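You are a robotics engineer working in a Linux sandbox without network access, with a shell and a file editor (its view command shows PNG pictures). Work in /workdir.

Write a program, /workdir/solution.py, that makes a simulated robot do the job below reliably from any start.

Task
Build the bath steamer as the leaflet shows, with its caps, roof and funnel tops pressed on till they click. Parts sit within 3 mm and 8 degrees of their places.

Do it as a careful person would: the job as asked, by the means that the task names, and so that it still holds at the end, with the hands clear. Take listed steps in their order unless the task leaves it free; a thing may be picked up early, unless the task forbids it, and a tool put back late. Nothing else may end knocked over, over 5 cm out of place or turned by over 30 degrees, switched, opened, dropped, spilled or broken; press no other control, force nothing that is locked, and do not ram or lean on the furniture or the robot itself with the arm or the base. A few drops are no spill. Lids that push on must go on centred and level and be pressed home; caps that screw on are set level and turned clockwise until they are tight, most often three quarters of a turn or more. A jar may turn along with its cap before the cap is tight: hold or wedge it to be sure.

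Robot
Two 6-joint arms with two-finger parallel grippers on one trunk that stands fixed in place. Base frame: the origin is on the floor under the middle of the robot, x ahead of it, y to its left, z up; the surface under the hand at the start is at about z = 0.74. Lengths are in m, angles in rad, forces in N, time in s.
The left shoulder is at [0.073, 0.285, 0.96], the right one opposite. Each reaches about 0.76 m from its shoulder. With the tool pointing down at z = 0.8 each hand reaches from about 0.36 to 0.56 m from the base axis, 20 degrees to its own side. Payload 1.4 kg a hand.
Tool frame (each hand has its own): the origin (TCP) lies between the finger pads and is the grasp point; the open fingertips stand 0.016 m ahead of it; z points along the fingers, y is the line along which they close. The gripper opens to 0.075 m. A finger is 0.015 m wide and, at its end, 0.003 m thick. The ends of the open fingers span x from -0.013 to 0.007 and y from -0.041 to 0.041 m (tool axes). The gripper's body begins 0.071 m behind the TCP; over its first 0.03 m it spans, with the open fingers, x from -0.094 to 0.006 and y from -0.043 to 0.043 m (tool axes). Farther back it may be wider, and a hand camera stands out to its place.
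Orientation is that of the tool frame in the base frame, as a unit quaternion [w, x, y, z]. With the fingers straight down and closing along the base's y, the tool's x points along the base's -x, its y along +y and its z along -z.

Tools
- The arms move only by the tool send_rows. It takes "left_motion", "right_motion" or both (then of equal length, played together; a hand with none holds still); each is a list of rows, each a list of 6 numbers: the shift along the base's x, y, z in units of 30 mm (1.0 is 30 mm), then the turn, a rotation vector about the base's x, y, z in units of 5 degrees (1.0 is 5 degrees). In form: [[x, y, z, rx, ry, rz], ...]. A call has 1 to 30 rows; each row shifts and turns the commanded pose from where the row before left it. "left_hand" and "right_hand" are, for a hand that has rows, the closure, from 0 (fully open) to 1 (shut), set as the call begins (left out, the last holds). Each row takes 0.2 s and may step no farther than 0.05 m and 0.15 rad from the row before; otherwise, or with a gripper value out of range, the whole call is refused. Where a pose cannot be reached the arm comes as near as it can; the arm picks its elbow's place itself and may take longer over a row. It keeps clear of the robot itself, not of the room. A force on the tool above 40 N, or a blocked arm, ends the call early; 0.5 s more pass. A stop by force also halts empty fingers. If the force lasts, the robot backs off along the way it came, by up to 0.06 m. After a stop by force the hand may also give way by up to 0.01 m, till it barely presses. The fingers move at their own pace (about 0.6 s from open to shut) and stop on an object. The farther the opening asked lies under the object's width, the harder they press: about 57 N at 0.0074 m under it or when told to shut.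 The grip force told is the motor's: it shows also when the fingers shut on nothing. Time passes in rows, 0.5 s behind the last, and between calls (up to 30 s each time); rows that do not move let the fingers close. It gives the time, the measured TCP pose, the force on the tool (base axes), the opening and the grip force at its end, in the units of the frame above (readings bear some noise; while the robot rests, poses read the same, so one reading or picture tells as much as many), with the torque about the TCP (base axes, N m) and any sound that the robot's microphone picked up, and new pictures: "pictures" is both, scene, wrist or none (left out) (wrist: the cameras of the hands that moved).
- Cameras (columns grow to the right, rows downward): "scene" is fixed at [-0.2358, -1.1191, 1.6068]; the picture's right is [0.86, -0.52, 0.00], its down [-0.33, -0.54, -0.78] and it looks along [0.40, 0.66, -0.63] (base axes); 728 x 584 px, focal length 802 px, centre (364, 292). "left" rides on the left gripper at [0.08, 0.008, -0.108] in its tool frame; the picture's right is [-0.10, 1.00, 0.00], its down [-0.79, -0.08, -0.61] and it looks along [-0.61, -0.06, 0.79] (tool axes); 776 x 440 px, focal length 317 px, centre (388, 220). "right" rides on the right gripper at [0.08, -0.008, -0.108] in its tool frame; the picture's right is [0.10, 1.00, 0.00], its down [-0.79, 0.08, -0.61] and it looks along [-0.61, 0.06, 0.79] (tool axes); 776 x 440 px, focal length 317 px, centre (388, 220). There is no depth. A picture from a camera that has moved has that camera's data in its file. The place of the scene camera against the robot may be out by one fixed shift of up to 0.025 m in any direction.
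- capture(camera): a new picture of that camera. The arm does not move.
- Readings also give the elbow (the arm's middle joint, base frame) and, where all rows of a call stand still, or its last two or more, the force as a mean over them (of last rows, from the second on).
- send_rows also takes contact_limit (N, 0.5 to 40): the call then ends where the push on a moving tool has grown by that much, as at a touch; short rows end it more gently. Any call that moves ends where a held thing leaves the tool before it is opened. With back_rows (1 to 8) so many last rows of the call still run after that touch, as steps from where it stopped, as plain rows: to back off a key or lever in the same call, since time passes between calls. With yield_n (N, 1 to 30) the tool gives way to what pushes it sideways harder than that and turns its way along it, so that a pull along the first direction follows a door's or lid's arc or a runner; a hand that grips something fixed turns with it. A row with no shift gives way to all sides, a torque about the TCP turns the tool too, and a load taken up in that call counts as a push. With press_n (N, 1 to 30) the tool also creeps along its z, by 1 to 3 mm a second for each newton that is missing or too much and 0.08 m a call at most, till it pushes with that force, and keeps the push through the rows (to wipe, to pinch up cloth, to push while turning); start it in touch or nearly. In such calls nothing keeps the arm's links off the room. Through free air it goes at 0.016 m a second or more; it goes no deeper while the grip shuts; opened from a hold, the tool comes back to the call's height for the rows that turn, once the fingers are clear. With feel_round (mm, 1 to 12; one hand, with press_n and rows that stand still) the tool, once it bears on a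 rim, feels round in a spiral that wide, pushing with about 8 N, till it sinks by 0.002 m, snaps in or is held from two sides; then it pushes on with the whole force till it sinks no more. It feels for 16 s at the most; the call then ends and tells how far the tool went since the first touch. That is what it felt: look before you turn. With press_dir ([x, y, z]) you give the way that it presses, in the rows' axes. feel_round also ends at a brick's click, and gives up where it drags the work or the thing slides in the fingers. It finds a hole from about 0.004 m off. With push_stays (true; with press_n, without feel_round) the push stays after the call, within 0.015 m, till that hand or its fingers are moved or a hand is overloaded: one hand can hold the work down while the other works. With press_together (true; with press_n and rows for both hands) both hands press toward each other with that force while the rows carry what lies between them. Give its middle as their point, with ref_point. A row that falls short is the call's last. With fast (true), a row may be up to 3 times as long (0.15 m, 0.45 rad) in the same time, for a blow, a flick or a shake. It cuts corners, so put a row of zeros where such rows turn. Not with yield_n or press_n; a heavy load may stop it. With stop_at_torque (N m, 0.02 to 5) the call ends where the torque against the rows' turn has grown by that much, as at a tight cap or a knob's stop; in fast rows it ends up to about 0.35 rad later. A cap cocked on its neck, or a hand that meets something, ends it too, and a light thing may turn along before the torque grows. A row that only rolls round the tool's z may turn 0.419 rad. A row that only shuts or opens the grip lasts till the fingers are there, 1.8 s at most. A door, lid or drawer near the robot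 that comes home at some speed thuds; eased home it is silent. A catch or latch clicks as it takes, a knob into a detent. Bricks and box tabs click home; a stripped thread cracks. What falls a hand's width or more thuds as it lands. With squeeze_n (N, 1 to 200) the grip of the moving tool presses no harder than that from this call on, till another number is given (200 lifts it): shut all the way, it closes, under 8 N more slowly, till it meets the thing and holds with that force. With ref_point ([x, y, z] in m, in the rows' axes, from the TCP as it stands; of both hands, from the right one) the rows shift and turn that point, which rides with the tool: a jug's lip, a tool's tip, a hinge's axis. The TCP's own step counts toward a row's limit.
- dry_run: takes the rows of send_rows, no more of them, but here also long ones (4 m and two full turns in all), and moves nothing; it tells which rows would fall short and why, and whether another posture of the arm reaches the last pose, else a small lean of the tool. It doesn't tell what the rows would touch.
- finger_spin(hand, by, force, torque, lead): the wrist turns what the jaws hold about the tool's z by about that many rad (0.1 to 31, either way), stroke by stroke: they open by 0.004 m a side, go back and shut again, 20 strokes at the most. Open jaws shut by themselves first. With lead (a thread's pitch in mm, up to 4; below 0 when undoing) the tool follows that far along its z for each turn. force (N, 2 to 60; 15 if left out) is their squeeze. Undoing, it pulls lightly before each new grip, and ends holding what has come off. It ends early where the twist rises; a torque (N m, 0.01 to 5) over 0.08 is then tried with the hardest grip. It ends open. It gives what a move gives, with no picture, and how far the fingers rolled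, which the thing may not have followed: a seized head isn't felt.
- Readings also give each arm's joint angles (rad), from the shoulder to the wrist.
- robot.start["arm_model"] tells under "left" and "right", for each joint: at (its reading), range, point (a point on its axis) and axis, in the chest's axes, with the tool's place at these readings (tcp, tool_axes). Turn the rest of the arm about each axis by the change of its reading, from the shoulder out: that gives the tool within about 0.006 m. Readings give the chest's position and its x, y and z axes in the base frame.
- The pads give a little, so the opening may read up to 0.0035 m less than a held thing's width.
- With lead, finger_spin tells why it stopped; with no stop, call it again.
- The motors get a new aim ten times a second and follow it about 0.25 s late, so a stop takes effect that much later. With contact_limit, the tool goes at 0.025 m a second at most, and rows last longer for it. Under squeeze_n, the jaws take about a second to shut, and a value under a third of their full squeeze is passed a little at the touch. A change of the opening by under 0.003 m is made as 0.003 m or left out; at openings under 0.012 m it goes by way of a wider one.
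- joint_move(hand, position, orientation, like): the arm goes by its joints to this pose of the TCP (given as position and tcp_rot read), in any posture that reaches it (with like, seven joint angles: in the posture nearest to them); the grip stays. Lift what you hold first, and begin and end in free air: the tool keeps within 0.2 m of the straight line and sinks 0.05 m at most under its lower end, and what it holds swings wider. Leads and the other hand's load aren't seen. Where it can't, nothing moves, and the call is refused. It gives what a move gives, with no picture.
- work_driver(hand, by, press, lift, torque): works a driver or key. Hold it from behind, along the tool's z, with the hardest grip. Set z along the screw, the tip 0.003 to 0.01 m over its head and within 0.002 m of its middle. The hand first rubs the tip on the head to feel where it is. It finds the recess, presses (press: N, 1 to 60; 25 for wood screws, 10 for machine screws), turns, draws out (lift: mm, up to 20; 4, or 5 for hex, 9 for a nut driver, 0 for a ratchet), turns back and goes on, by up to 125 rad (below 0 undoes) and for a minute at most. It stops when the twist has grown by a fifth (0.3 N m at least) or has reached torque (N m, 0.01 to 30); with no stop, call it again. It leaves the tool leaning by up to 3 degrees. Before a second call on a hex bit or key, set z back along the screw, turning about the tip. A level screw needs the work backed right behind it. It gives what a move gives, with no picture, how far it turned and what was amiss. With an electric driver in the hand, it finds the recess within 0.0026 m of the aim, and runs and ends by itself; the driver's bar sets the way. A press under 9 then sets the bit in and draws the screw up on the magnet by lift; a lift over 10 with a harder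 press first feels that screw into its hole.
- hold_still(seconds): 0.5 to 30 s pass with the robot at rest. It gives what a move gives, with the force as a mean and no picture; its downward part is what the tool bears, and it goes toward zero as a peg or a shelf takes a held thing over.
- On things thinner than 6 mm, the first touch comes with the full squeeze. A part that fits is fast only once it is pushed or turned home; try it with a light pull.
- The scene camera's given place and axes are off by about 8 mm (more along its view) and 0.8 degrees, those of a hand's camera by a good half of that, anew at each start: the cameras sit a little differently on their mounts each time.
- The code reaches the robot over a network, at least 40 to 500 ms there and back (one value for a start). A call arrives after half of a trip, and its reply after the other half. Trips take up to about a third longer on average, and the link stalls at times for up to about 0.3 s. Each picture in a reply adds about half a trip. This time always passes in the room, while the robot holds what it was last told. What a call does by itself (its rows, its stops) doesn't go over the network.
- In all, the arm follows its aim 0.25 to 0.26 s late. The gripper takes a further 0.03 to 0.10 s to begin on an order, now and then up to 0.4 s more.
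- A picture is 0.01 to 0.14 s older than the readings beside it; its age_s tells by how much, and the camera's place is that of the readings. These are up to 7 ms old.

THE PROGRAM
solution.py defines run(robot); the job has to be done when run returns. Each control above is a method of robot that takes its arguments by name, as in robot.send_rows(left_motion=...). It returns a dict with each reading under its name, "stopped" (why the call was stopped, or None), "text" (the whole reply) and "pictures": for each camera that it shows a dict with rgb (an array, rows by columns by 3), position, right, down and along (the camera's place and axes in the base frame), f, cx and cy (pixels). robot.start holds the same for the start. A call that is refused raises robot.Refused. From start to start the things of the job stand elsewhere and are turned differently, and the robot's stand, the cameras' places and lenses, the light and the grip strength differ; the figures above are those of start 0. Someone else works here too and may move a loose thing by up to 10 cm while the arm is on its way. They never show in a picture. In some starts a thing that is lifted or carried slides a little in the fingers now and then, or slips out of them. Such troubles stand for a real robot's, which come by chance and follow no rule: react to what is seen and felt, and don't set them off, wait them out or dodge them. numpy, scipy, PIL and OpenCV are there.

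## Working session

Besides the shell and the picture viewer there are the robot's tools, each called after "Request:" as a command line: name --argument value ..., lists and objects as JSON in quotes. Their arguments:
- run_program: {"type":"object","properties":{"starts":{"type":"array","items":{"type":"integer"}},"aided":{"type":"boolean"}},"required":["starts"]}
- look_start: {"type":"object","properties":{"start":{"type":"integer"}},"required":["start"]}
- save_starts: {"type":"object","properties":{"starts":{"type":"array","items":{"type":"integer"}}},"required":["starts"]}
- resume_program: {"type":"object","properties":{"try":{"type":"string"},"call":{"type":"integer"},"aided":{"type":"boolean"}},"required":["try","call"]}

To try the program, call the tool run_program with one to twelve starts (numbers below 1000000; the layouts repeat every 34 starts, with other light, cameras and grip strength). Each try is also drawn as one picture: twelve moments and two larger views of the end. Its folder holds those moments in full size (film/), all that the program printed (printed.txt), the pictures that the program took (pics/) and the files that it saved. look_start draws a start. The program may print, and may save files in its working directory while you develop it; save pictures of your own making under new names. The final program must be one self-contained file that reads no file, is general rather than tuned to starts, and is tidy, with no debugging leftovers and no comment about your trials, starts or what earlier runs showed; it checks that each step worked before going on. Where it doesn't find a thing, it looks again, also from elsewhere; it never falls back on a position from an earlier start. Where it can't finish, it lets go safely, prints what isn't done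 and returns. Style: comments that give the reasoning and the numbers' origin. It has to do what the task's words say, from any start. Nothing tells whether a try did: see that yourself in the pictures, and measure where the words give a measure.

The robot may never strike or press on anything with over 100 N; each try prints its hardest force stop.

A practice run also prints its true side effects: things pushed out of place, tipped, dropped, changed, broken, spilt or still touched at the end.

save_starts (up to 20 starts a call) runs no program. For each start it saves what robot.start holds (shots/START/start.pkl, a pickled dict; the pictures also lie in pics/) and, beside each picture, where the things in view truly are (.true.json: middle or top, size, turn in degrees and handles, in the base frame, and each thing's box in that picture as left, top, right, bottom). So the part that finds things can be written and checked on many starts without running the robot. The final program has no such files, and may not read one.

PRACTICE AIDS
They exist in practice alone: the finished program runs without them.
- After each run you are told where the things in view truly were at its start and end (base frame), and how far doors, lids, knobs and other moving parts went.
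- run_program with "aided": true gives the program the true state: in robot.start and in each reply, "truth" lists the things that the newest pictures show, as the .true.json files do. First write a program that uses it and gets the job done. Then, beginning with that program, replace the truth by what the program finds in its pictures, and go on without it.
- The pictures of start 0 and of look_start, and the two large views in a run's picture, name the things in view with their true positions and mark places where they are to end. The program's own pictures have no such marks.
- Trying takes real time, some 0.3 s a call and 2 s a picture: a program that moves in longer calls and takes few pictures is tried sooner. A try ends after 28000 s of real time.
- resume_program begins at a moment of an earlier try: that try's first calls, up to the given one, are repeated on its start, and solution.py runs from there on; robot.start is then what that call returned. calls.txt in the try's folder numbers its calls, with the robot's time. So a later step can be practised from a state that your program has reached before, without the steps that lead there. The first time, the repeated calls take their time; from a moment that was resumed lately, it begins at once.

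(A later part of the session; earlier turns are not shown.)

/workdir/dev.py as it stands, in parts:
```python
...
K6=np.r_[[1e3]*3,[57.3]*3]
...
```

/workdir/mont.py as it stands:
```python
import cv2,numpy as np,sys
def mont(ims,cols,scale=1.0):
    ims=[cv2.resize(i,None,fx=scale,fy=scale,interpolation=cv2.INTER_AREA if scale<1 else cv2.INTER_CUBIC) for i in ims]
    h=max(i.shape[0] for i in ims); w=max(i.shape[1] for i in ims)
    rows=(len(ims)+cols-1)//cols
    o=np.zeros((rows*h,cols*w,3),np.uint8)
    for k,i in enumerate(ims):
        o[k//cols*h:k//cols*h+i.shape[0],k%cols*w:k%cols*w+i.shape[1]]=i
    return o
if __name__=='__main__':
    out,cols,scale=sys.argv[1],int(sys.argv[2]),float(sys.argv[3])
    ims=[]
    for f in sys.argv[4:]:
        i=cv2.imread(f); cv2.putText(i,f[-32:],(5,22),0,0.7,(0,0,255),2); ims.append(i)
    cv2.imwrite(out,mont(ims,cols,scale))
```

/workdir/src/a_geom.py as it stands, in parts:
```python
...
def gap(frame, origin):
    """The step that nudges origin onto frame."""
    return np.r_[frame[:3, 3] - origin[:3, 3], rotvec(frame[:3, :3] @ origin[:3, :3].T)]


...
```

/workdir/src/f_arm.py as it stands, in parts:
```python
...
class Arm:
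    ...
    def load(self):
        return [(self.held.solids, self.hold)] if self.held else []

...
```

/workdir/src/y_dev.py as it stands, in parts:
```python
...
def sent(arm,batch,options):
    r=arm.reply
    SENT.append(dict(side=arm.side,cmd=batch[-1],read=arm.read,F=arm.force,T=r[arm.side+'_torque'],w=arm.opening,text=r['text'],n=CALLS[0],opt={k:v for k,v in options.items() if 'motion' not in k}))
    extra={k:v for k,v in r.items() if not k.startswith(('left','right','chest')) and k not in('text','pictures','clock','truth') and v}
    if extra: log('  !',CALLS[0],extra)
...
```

View /workdir/v/m.png

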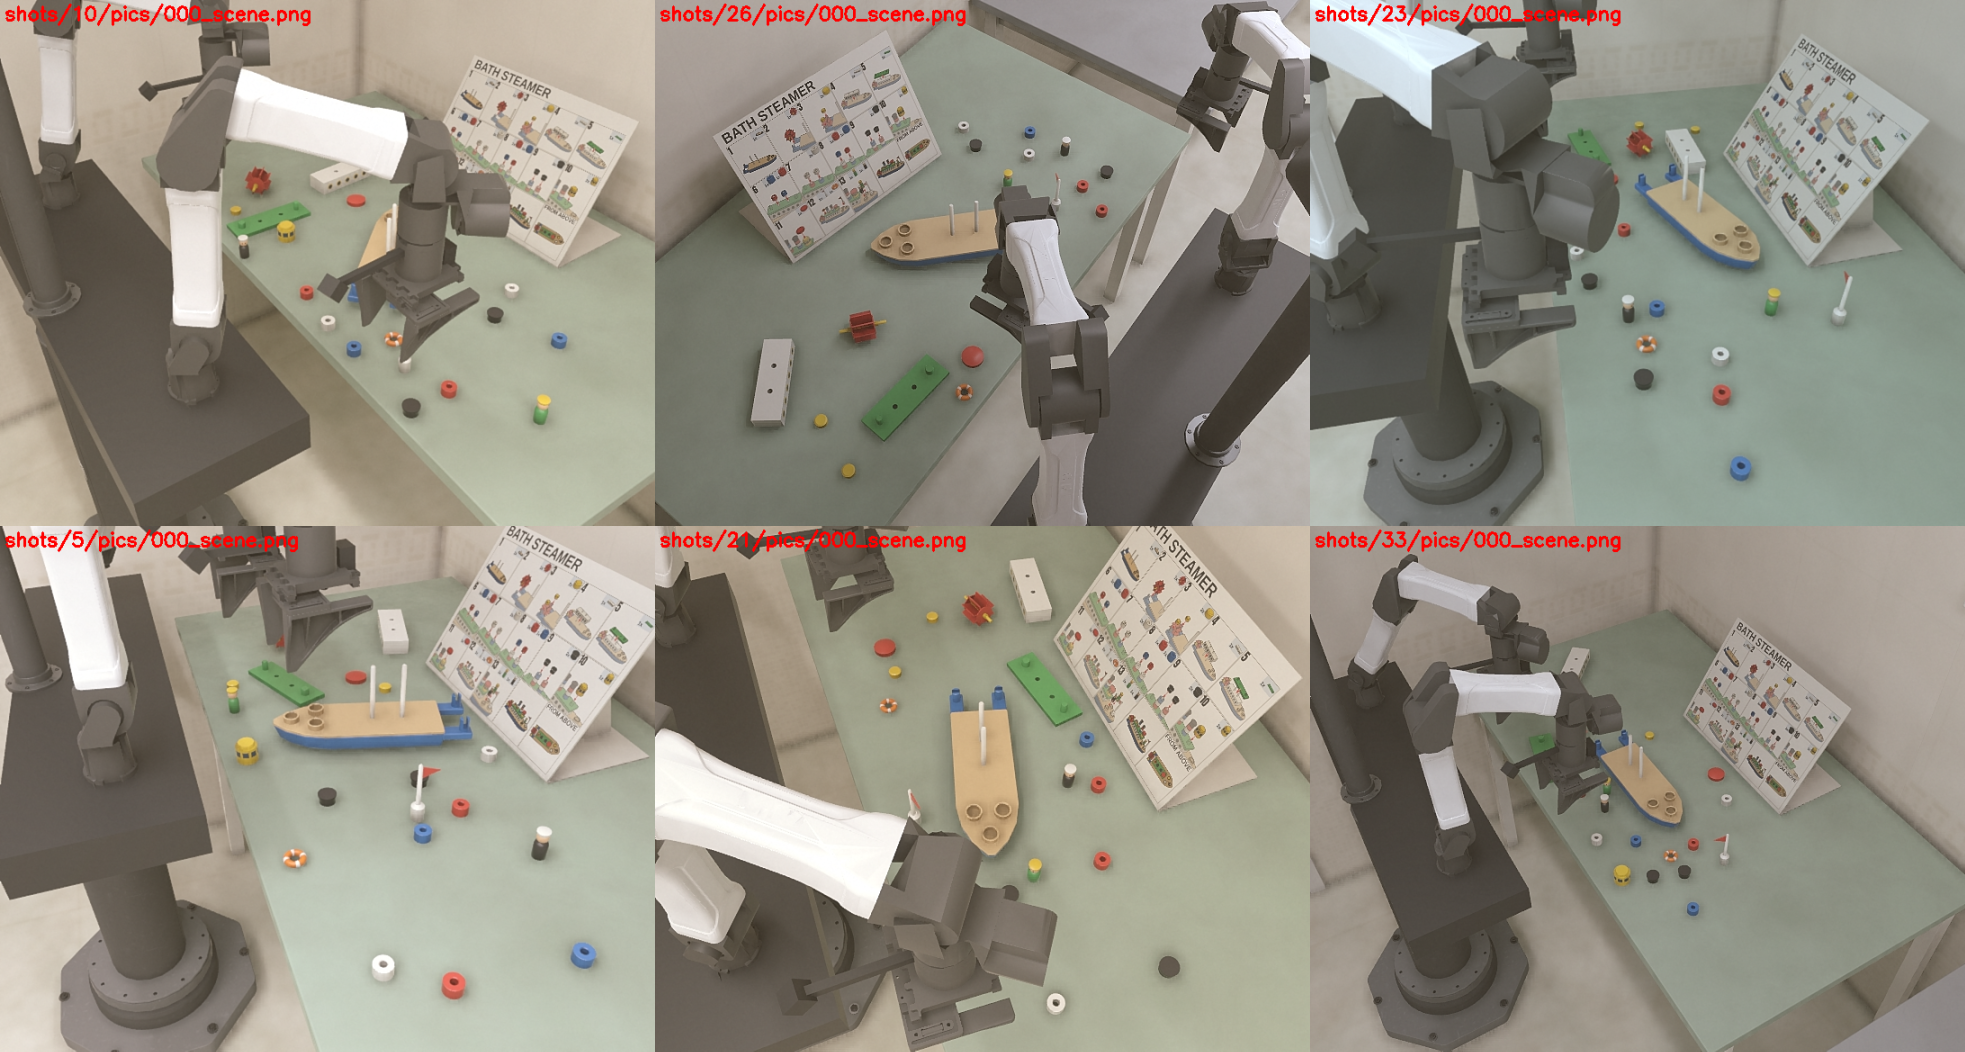

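```bash
cd /workdir && ls runs/011_start1 | head -20; ls runs/010_start1 | tr '\n' ' '; python3 - <<'E'
from dev import *
import glob
for d in ('010','011','012'):
    f=glob.glob(f'runs/{d}_start1/sent.pkl')
    if not f: continue
    S=pickle.load(open(f[0],'rb'))
    print(d,len(S))
    for s in S[-9:]:
        print(s['n'],(gap(s['read'],s['cmd'])*K6).round(1),s['text'][:260].replace('\n',' '))
E
```

```text
c0019.pkl
c0040.pkl
c0061.pkl
c0083.pkl
c0111.pkl
c0137.pkl
c0161.pkl
c0183.pkl
c0207.pkl
calls.txt
film
film.png
l0020.jpg
l0027.jpg
l0030.jpg
l0040.jpg
l0042.jpg
l0047.jpg
l0050.jpg
l0061.jpg
c0019.pkl c0037.pkl c0066.pkl calls.txt film film.png l0020.jpg l0025.jpg l0028.jpg l0037.jpg l0039.jpg l0044.jpg l0047.jpg l0056.jpg l0058.jpg l0060.jpg l0062.jpg l0064.jpg l0066.jpg l0068.jpg log.txt pics printed.txt sent.pkl solution.py 010 61
55 [-2.1  1.6  7.2  0.3  0.4 -0.1] clock: 124.0 left_position: [0.4417, 0.0782, 0.8051] left_tcp_rot: [0.081, 0.012, 0.996, 0.039] left_force: [-2.7, 2.2, 7.4] left_mean force: [-2.79, 1.84, 7.2] left_torque: [-0.02, 0.0, 0.02] left_grip_width: 0.0216 left_gripper_force: 52.6 left_joint angles:
57 [-0.1  0.1 -0.5  0.1  0.1  0. ] clock: 126.6 left_position: [0.4416, 0.0783, 0.8046] left_tcp_rot: [0.08, 0.012, 0.996, 0.04] left_force: [-1.7, 1.2, 10.4] left_mean force: [-1.8, 1.29, 10.02] left_torque: [-0.06, 0.04, -0.02] left_grip_width: 0.0216 left_gripper_force: 53.1 left_joint angle
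59 [-0.7 -0.2 -1.2 -0.1  0.  -0. ] clock: 129.2 left_position: [0.4409, 0.0781, 0.8034] left_tcp_rot: [0.08, 0.012, 0.996, 0.039] left_force: [1.0, 1.2, 16.0] left_mean force: [-0.16, 1.08, 14.93] left_torque: [-0.25, 0.0, 0.02] left_grip_width: 0.0216 left_gripper_force: 53.2 left_joint angles
61 [-0.1  0.6 -1.5 -0.1  0.2 -0. ] clock: 131.8 left_position: [0.4408, 0.0787, 0.8019] left_tcp_rot: [0.078, 0.012, 0.996, 0.038] left_force: [-2.0, 2.8, 17.5] left_mean force: [-0.63, 1.95, 18.77] left_torque: [-0.26, 0.02, 0.04] left_grip_width: 0.0216 left_gripper_force: 53.3 left_joint ang
63 [-0.1  1.9 -3.3  0.4  0.  -0.1] clock: 134.4 left_position: [0.4407, 0.0806, 0.7986] left_tcp_rot: [0.078, 0.013, 0.996, 0.041] left_force: [0.0, 3.4, 23.2] left_mean force: [-0.37, 3.8, 22.25] left_torque: [-0.48, 0.04, 0.01] left_grip_width: 0.0218 left_gripper_force: 53.3 left_joint angle
65 [  1.3  -1.7 -11.   -0.3  -0.1  -0. ] clock: 136.4 left_position: [0.442, 0.0789, 0.7876] left_tcp_rot: [0.079, 0.013, 0.996, 0.038] left_force: [-2.8, 1.9, 4.8] left_mean force: [-1.13, 1.81, 7.15] left_torque: [-0.1, 0.01, 0.0] left_grip_width: 0.0275 left_gripper_force: 0.1 left_joint angles: [
66 [  2.   -2.4 -17.   -0.5  -0.5  -0.1] clock: 137.6 left_position: [0.4452, 0.0769, 0.8144] left_tcp_rot: [0.082, 0.013, 0.996, 0.037] left_force: [-0.4, -0.5, -1.7] left_torque: [-0.01, -0.02, 0.01] left_grip_width: 0.0277 left_gripper_force: 0.1 left_joint angles: [0.532, 0.845, 0.0, 1.272, 0.918
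67 [  3.4  -2.5 -12.1  -0.3   0.7   0.5] clock: 145.5 left_position: [0.5071, 0.222, 0.7688] left_tcp_rot: [0.034, 0.812, 0.576, -0.09] left_force: [-0.8, -0.4, 0.7] left_torque: [-0.03, 0.03, 0.01] left_grip_width: 0.0367 left_gripper_force: 0.1 left_joint angles: [0.202, 0.946, 0.0, 1.274, 0.995, 1
68 [  3.2  -2.5 -12.2  -0.3   0.7   0.5] clock: 146.3 left_position: [0.5069, 0.222, 0.7687] left_tcp_rot: [0.034, 0.812, 0.576, -0.09] left_force: [-0.3, -0.1, 0.9] left_mean force: [-0.19, 0.23, 0.67] left_torque: [0.04, -0.01, 0.02] left_grip_width: 0.0367 left_gripper_force: 0.1 left_joint angles
011 206
206 [ 0.8 -1.3 -1.3  0.2  0.  -0. ] clock: 345.9 left_position: [0.2265, 0.3024, 0.9711] left_tcp_rot: [-0.009, 0.009, 0.999, 0.042] left_force: [0.1, 0.7, 0.0] left_mean force: [0.3, -0.16, 0.06] left_torque: [-0.02, -0.01, 0.0] left_grip_width: 0.0628 left_gripper_force: 0.1 left_joint angles:
207 [ 1.9 -0.  -1.7 -0.   0.  -0.1] clock: 347.6 left_position: [0.2265, 0.3024, 0.9711] left_tcp_rot: [-0.009, 0.009, 0.999, 0.042] left_force: [-0.1, -0.6, 0.2] left_torque: [-0.02, -0.01, -0.06] left_grip_width: 0.0628 left_gripper_force: 0.1 left_joint angles: [0.058, -0.216, 0.0, 2.059, 1.3
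208 [ 0.6 -0.7 -0.9  0.1 -0.4  0.4] clock: 355.0 left_position: [0.2265, 0.3024, 0.9711] left_tcp_rot: [-0.009, 0.009, 0.999, 0.042] left_force: [0.1, -0.1, 0.4] left_torque: [-0.02, -0.02, -0.02] left_grip_width: 0.0628 left_gripper_force: 0.1 left_joint angles: [0.058, -0.216, 0.0, 2.059, 1.32
209 [ 0.5 -0.2  2.   0.3  0.   0.6] clock: 356.6 left_position: [0.2265, 0.3024, 0.9711] left_tcp_rot: [-0.009, 0.009, 0.999, 0.042] left_force: [0.3, -0.1, 0.6] left_torque: [-0.03, -0.02, 0.0] left_grip_width: 0.0628 left_gripper_force: 0.1 left_joint angles: [0.058, -0.216, 0.0, 2.059, 1.321,
210 [ 0.6 -0.5 15.7  0.3  0.   0.6] clock: 357.4 left_position: [0.2265, 0.3024, 0.9711] left_tcp_rot: [-0.009, 0.009, 0.999, 0.042] left_force: [0.2, 0.8, -0.6] left_torque: [0.01, -0.02, -0.01] left_grip_width: 0.0628 left_gripper_force: 0.0 left_joint angles: [0.058, -0.216, 0.0, 2.059, 1.321
211 [ 0.8 -0.5 24.3  0.3  0.   0.6] clock: 358.2 left_position: [0.2265, 0.3024, 0.9711] left_tcp_rot: [-0.009, 0.009, 0.999, 0.042] left_force: [0.2, 0.5, 0.5] left_torque: [-0.01, 0.0, 0.02] left_grip_width: 0.0628 left_gripper_force: 0.1 left_joint angles: [0.058, -0.216, 0.0, 2.059, 1.321, 1
212 [ 0.7 -1.2 25.9  0.2 -0.1  0.5] clock: 359.1 left_position: [0.2265, 0.3024, 0.9711] left_tcp_rot: [-0.009, 0.009, 0.999, 0.042] left_force: [0.2, 0.2, -0.1] left_torque: [-0.04, 0.0, -0.01] left_grip_width: 0.0628 left_gripper_force: 0.1 left_joint angles: [0.058, -0.216, 0.0, 2.059, 1.321,
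213 [ 0.7 -1.4 25.2  0.2 -0.   0.5] clock: 359.9 left_position: [0.2265, 0.3024, 0.9711] left_tcp_rot: [-0.009, 0.009, 0.999, 0.042] left_force: [0.0, 0.6, 0.1] left_torque: [0.01, -0.01, -0.01] left_grip_width: 0.0628 left_gripper_force: 0.0 left_joint angles: [0.058, -0.216, 0.0, 2.059, 1.321,
214 [ 0.2 -1.3 25.6  0.   0.2  0.5] clock: 361.1 left_position: [0.2265, 0.3024, 0.9711] left_tcp_rot: [-0.009, 0.009, 0.999, 0.042] left_force: [-0.1, 0.0, -0.5] left_mean force: [0.06, 0.13, -0.14] left_torque: [-0.02, 0.01, -0.03] left_grip_width: 0.0628 left_gripper_force: 0.0 left_joint ang
```

```bash
cd /workdir && python3 - <<'E'
from dev import *
S=pickle.load(open('runs/011_start1/sent.pkl','rb'))
print(S[-3]['text']); print(S[-8]['text'])
E
cat runs/011_start1/log.txt | sed -n 1,140p
```

```text
clock: 359.1
left_position: [0.2265, 0.3024, 0.9711]
left_tcp_rot: [-0.009, 0.009, 0.999, 0.042]
left_force: [0.2, 0.2, -0.1]
left_torque: [-0.04, 0.0, -0.01]
left_grip_width: 0.0628
left_gripper_force: 0.1
left_joint angles: [0.058, -0.216, 0.0, 2.059, 1.321, 1.655, 0.04]
left_elbow: [0.023, 0.302, 1.2183]
right_position: [0.2499, -0.2112, 0.7744]
right_tcp_rot: [0.093, -0.293, 0.951, 0.039]
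right_force: [-0.7, -0.2, 1.3]
right_torque: [0.01, 0.01, -0.02]
right_grip_width: 0.0389
right_gripper_force: 0.1
right_joint angles: [0.429, 0.138, 0.0, 2.609, 0.202, 1.518, -0.162]
right_elbow: [0.1111, -0.2769, 1.222]
right joints allow a turn about the tool's z of: [2.443, -1.222]
chest position: [0.0, 0.0, 0.9602]
chest axes: [[1.0, 0.0, 0.0], [0.0, 1.0, 0.0], [0.0, 0.0, 1.0]]
clock: 347.6
left_position: [0.2265, 0.3024, 0.9711]
left_tcp_rot: [-0.009, 0.009, 0.999, 0.042]
left_force: [-0.1, -0.6, 0.2]
left_torque: [-0.02, -0.01, -0.06]
left_grip_width: 0.0628
left_gripper_force: 0.1
left_joint angles: [0.058, -0.216, 0.0, 2.059, 1.321, 1.655, 0.04]
left_elbow: [0.023, 0.302, 1.2183]
right_position: [0.4015, -0.0039, 0.9203]
right_tcp_rot: [-0.062, 0.943, -0.322, -0.057]
right_force: [-1.6, -1.2, -0.6]
right_torque: [-0.02, -0.05, 0.01]
right_grip_width: 0.0299
right_gripper_force: 0.0
right_joint angles: [0.75, 0.648, 0.0, 1.187, 1.253, 1.412, -1.728]
right_elbow: [0.1909, -0.1779, 1.1712]
right joints allow a turn about the tool's z of: [3.84, -0.175]
chest position: [0.0, 0.0, 0.9602]
chest axes: [[1.0, 0.0, 0.0], [0.0, 1.0, 0.0], [0.0, 0.0, 1.0]]
shifted roof [ 2.8  5.7 -6.2  0.6 -0.7 -0.3]
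shifted captain [-1.   3.6 -1.4  0.2 -0.2 -2.1]
shifted white ring [ 0.7  3.6 -0.7  0.  -0.1 -1.4]
deck votes -22.82
deck votes 41.63
deck votes 51.52
deck votes 66.61
deck votes 76.28
deck votes 7.31
deck votes 30.49
deck votes 49.49
deck votes 61.38
deck votes 75.97
deck votes 85.65
missing []
wheel left 1.83 call 19
deck votes 110.05
  at [-0.1 -0.1 -0.6  0.  -0.1 -0.2] [-0.4 -0.4 -0.9]
  width 43.00 44.20 [-0.2 -0.1 -0.4  0.  -0.1 -0.1] [0.7 0.  0.8]
  hold 0.80 [-0.1 -0.   0.6 -0.1  0.2 -0.3]
  hold 0.74 [-0.1 -0.   0.  -0.1  0.  -0. ]
  h 19.20 [0.9 0.3 0.3] [-2.1  0.4 -0.1]
  h 17.20 [ 1.2 -0.1  0.8] [-0.5  0.3  0.2]
  h 15.20 [ 0.7 -0.1  0.3] [-0.4  0.1  1.1]
  h 13.20 [ 0.3 -0.1  0.9] [-0.8  0.9  0.9]
  h 10.20 [-0.2 -1.   0.5] [-0.9  0.7  0.4]
  h 0.00 [-0.2  0.3  0.9] [-0.4 -1.   0.5]
  h -3.00 [-0.5  0.7  1.8] [0.  0.8 4.2]
  sits [-0.   0.1  0.1 -0.  -0.2  0.3]
cap left 0.29 call 40
deck votes 121.27
  at [-0.5 -0.1 -0.2 -0.3  0.2  0. ] [-0.4  0.4  1.5]
  width 21.60 22.60 [-0.3 -0.  -0.9 -0.1  0.2 -0.1] [-0.9  1.   0.8]
  hold 0.92 [ 0.5  0.  -0.2  0.  -0.9 -0. ]
  hold 0.90 [ 0.  -0.  -0.   0.  -0.1 -0. ]
  h 9.00 [0.4 0.5 0.9] [ 0.5 -0.5  0.1]
  h 7.00 [-0.1  0.3  0.7] [-2.5  0.4 -0.1]
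  h 5.00 [0.4 0.4 0.7] [-2.8  0.7  0.3]
  h 3.00 [-0.4 -0.1  1.1] [-1.   0.8  1.1]
  h 0.00 [-0.3 -0.1  1.8] [-1.8  0.2  0.8]
  h 0.00 [-0.3 -0.1  1.8] [-1.1  0.3  1. ]
  h -3.00 [-0.   0.   3.4] [-2.3  1.8  3.6]
  ! 58 {'heard': 'snap'}
  p -5.00 [-0.4  0.   4.1] [-2.9  1.8  4.9]
  sits [-1.   0.2  0.7  0.2  1.  -0. ]
cap left 0.70 call 61
deck votes 135.12
  look 63 hull:0.54
  at [ 0.1  0.1 -0.1  0.4 -0.  -0. ] [-1.   0.4  0.5]
  width 21.40 22.60 [ 0.5 -0.6 -0.6  0.2  0.  -0. ] [-2.4  0.3  0.6]
  hold 0.89 [-0.5  0.  -0.1 -0.  -0.3  0. ]
  hold 0.84 [ 0.   0.  -0.1 -0.  -0.3  0. ]
  h 9.00 [-0.3  0.4 -0.2] [-0.6  1.7  0.8]
  h 7.00 [ 0.5 -0.5 -0.2] [ 0.1 -0.3  0.7]
  h 5.00 [ 0.1 -0.1 -0.1] [0.3 0.9 0.5]
  h 3.00 [-0.1  0.1 -0.5] [-2.1  1.8  0.5]
  h 0.00 [-0.4 -0.3  0.2] [-0.5  0.5  0.9]
  h 0.00 [-0.1  0.2  0. ] [ 0.5 -0.6  3. ]
  h -3.00 [-0.3  0.4  2.2] [-2.2  2.6  7.8]
  ! 80 {'heard': 'snap'}
  p -5.00 [0.2 1.3 3.2] [-0.4  1.5  8. ]
  sits [-1.6  0.2  1.3 -0.2 -0.5  0. ]
saloon left 0.96 call 83
  at [ 1.3 -0.5 -0.3  0.1 -0.1  0.2] [ 1.5 -0.5  0. ]
  width 51.50 52.00 [ 1.3 -0.6 -0.3  0.   0.  -0. ] [-0.3 -1.1  0.4]
  hold 0.72 [-0.6 -0.1  0.1  0.2  0.1 -0.2]
  look 92 white ring:0.51
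  hold 0.81 [-0.  0.  0. -0. -0. -0.]
  look 95 white ring:0.47
  h 99.80 [-0.1  0.5 -0.3] [-1.1  0.5  0.3]
  h 97.80 [ 0.4  0.3 -1.7] [-0.1  1.  -0.3]
  h 95.80 [ 0.7 -0.4 -0.6] [-0.6  0.3  1.4]
  h 93.80 [ 0.4 -0.3 -0.4] [ 0.   0.5 -1.4]
  h 90.80 [-0.7 -0.1 -1.6] [ 0.9 -0.4 -0.1]
  h 80.80 [-0.2 -0.5 -0.5] [-0.4  0.7  0.5]
  h 65.80 [ 0.1  0.  -0.1] [-1.  -0.3  0. ]
  h 50.80 [ 0.2 -0.2  0.2] [ 0.5 -0.2  0.5]
  h 35.80 [-0.4 -0.1 -0.1] [0.2 0.4 0.5]
  h 20.80 [-0.3 -0.7 -0.5] [-0.6 -0.6  0. ]
  h 5.80 [ 0.2 -0.3  0.4] [-0.4  0.   0.6]
  h 0.00 [ 0.2 -0.2  0.5] [0.3 0.2 0. ]
  h -3.00 [ 0.  -0.5  2.2] [-0.1  1.   3.9]
  look 111 white ring:0.48
  sits [ 0.5 -0.4  0.1 -0.2  0.4  0.2]
deck left 0.99 call 111
deck votes 158.06
  at [ 0.1 -0.4 -0.6 -0.1 -0.2 -0.1] [ 0.  -0.1  0.3]
  width 56.90 57.80 [ 0.1 -0.6 -0.7 -0.1 -0.2 -0.2] [ 0.4 -0.4 -1. ]
  hold 0.81 [-0.2  0.   0.9 -0.3 -0.  -0.2]
  look 120 white ring:0.54
  hold 0.80 [-0.   0.   0.  -0.1  0.   0. ]
  h 70.40 [-0.3 -0.5  1. ] [-0.8 -1.2 -0.3]
  h 68.40 [-0.2  0.   1.3] [-0.2  0.5  0.3]
  h 66.40 [0.  0.2 0.9] [-0.1 -0.8  0. ]
  h 64.40 [-0.2 -0.1  0.8] [-1.3  0.2  0.7]
  h 61.40 [0.1 0.3 1.1] [-0.1 -0.2  0.7]
  h 51.40 [ 0.   0.5 -0.1] [ 0.3 -0.1  0.8]
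  h 36.40 [ 0.4  0.  -0. ] [-0.5  1.2 -0.6]
  h 21.40 [ 0.1 -0.3  0.5] [ 1.1 -0.2  0.5]
  h 6.40 [ 0.  -0.4  0.2] [-1.3  1.3 -1.2]
  h 0.00 [ 0.2 -0.6  0.2] [ 0.5 -0.2  3.5]
  h -3.00 [ 0.  -0.4  2.7] [ 1.3 -1.4  7. ]
  look 137 white ring:0.49
  sits [ 0.6 -0.5  0.7 -0.1  0.1  0.2]
red ring right 1.92 call 137
shifted cap [ 1.6 -2.8 -0.9  0.1 -0.4 -0.3]
  at [ 0.6 -0.7  0.5 -0.1 -0.5 -0.1] [-0.9 -0.2  0.9]
  width 23.80 24.60 [ 0.2 -0.7  0.1 -0.1 -0.2 -0.2] [-0.6  0.3  0.2]
  hold 0.91 [-0.  -0.   0.  -0.1 -2.5  0. ]
  hold 0.93 [-0.   0.   0.  -0.1 -0.5  0. ]
  h 61.80 [0.7 0.5 0.4] [0.8 0.6 0.5]
  h 59.80 [-1.1 -0.2 -1.5] [1.9 2.  0.1]
  h 57.80 [-0.7  0.1  0. ] [-1.6 -2.2 -0.6]
  h 55.80 [0.1 0.6 0.3] [ 0.2 -0.9  1.4]
  h 52.80 [ 0.3 -0.1 -0.2] [1.4 0.7 0.1]
  h 42.80 [0.6 0.3 1.2] [0.4 1.2 1.1]
  h 27.80 [ 0.5 -0.   1.3] [-0.5 -0.5  0.6]
  h 12.80 [-0.1  0.  -0.2] [0.7 0.3 0.3]
  h 0.00 [-0.4  0.3  1. ] [ 0.1 -0.8  4.7]
  h -3.00 [ 0.1 -0.7  3.4] [1.5 1.5 9.9]
  sits [-0.2  0.3  0.7 -0.3 -0.4  0. ]
blue ring right 1.90 call 161
  at [ 0.3 -0.7  0.6 -0.1 -0.1 -0.3] [-0.5 -1.5  0.7]
  width 23.20 24.60 [ 0.   0.2  0.3 -0.1 -0.1 -0.1] [-0.6 -0.3  3.2]
  hold 0.92 [-0.5  0.1  0.1 -0.1 -2.2  0. ]
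  hold 0.93 [-0.  -0.  -0.  -0.1 -0.6  0. ]
  h 61.80 [-0.5 -0.5 -0.4] [-0.2 -0.3  0.4]
  h 59.80 [-0.5 -0.6 -0.8] [-0.9 -0.8 -0.1]
  h 57.80 [-0.7  0.2 -0.3] [0.5 0.  0.8]
  h 55.80 [-0.   0.4 -0.1] [-0.5  0.   1.2]
  h 52.80 [0.7 0.5 0.1] [0.1 0.3 0.3]
  h 42.80 [ 0.2  0.5 -0.3] [ 0.8 -0.6  0. ]
  h 27.80 [0.7 0.1 0. ] [0.6 0.6 0.1]
  h 12.80 [ 0.2 -0.1 -0.8] [-1.7 -1.2  0.9]
  h 0.00 [-0.   0.1  1. ] [0.9 0.8 6.6]
  h -3.00 [-0.2  0.1  3.4] [ 2.2  1.6 10.4]
  sits [-0.2 -0.2  0.5 -0.3 -0.1  0. ]
white ring right 1.63 call 183
  at [-0.5 -0.4 -1.3 -0.3 -0.1  0.1] [-0.1 -0.5 -0.6]
  width 23.80 24.60 [-0.4 -0.1 -1.5 -0.1 -0.3  0. ] [ 2.7  1.5 -0.3]
```

```bash
cd /workdir && tail -12 runs/011_start1/log.txt; python3 - <<'E'
from dev import *
S=pickle.load(open('runs/011_start1/sent.pkl','rb'))
for s in S:
    for l in s['text'].split('\n'):
        if not l.startswith(('left','right_','right j','chest','clock')): print(s['n'],l)
E
tail -8 runs/011_start1/calls.txt | cut -c1-400; cat runs/012_start1/printed.txt | head -20 | cut -c1-300
```

```text
  h 40.00 [ 0.1 -0.3  0.2] [ 1.1 -0.4  0.7]
  h 37.00 [-0.1  0.4  0.9] [0.5 1.5 0.7]
  h 27.00 [0.2 0.2 1.6] [-0.1  0.3  0.6]
  h 12.00 [-0.4  0.2  1.8] [-0.3  0.5  0.5]
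  h 0.00 [-0.  -0.2  1.2] [0.3 0.7 1.1]
  h -3.00 [-0.1  0.1  3.4] [0.9 1.2 8.3]
  look 207 saloon:0.50
  sits [ 0.3 -0.7  2.2  1.5  1.4 -0. ]
white ring right 1.76 call 207
  at [ 0.  -0.5 13.1  0.2  0.   0.5] [-0.4 -0.1  0.3]
  width 0.00 24.60 [-0.4 -0.4 13.5  0.   0.2  0.5] [-0.1 -0.3  3.3]
real 470.70 cpu 45.77 calls 214
58 heard: snap
80 heard: snap
210 right hand out of reach, approached as far as the arm can: row 1 (row 1: the arm would meet the robot's body; short by 0.007 m and 0.0 rad)
211 right hand out of reach, approached as far as the arm can: row 1 (row 1: the arm would meet the robot's body; short by 0.009 m and 0.0 rad)
207 347.6 s send_rows
208 355.0 s send_rows
209 356.6 s send_rows
210 357.4 s send_rows
211 358.2 s send_rows
212 359.1 s send_rows
213 359.9 s send_rows
214 361.1 s send_rows
```

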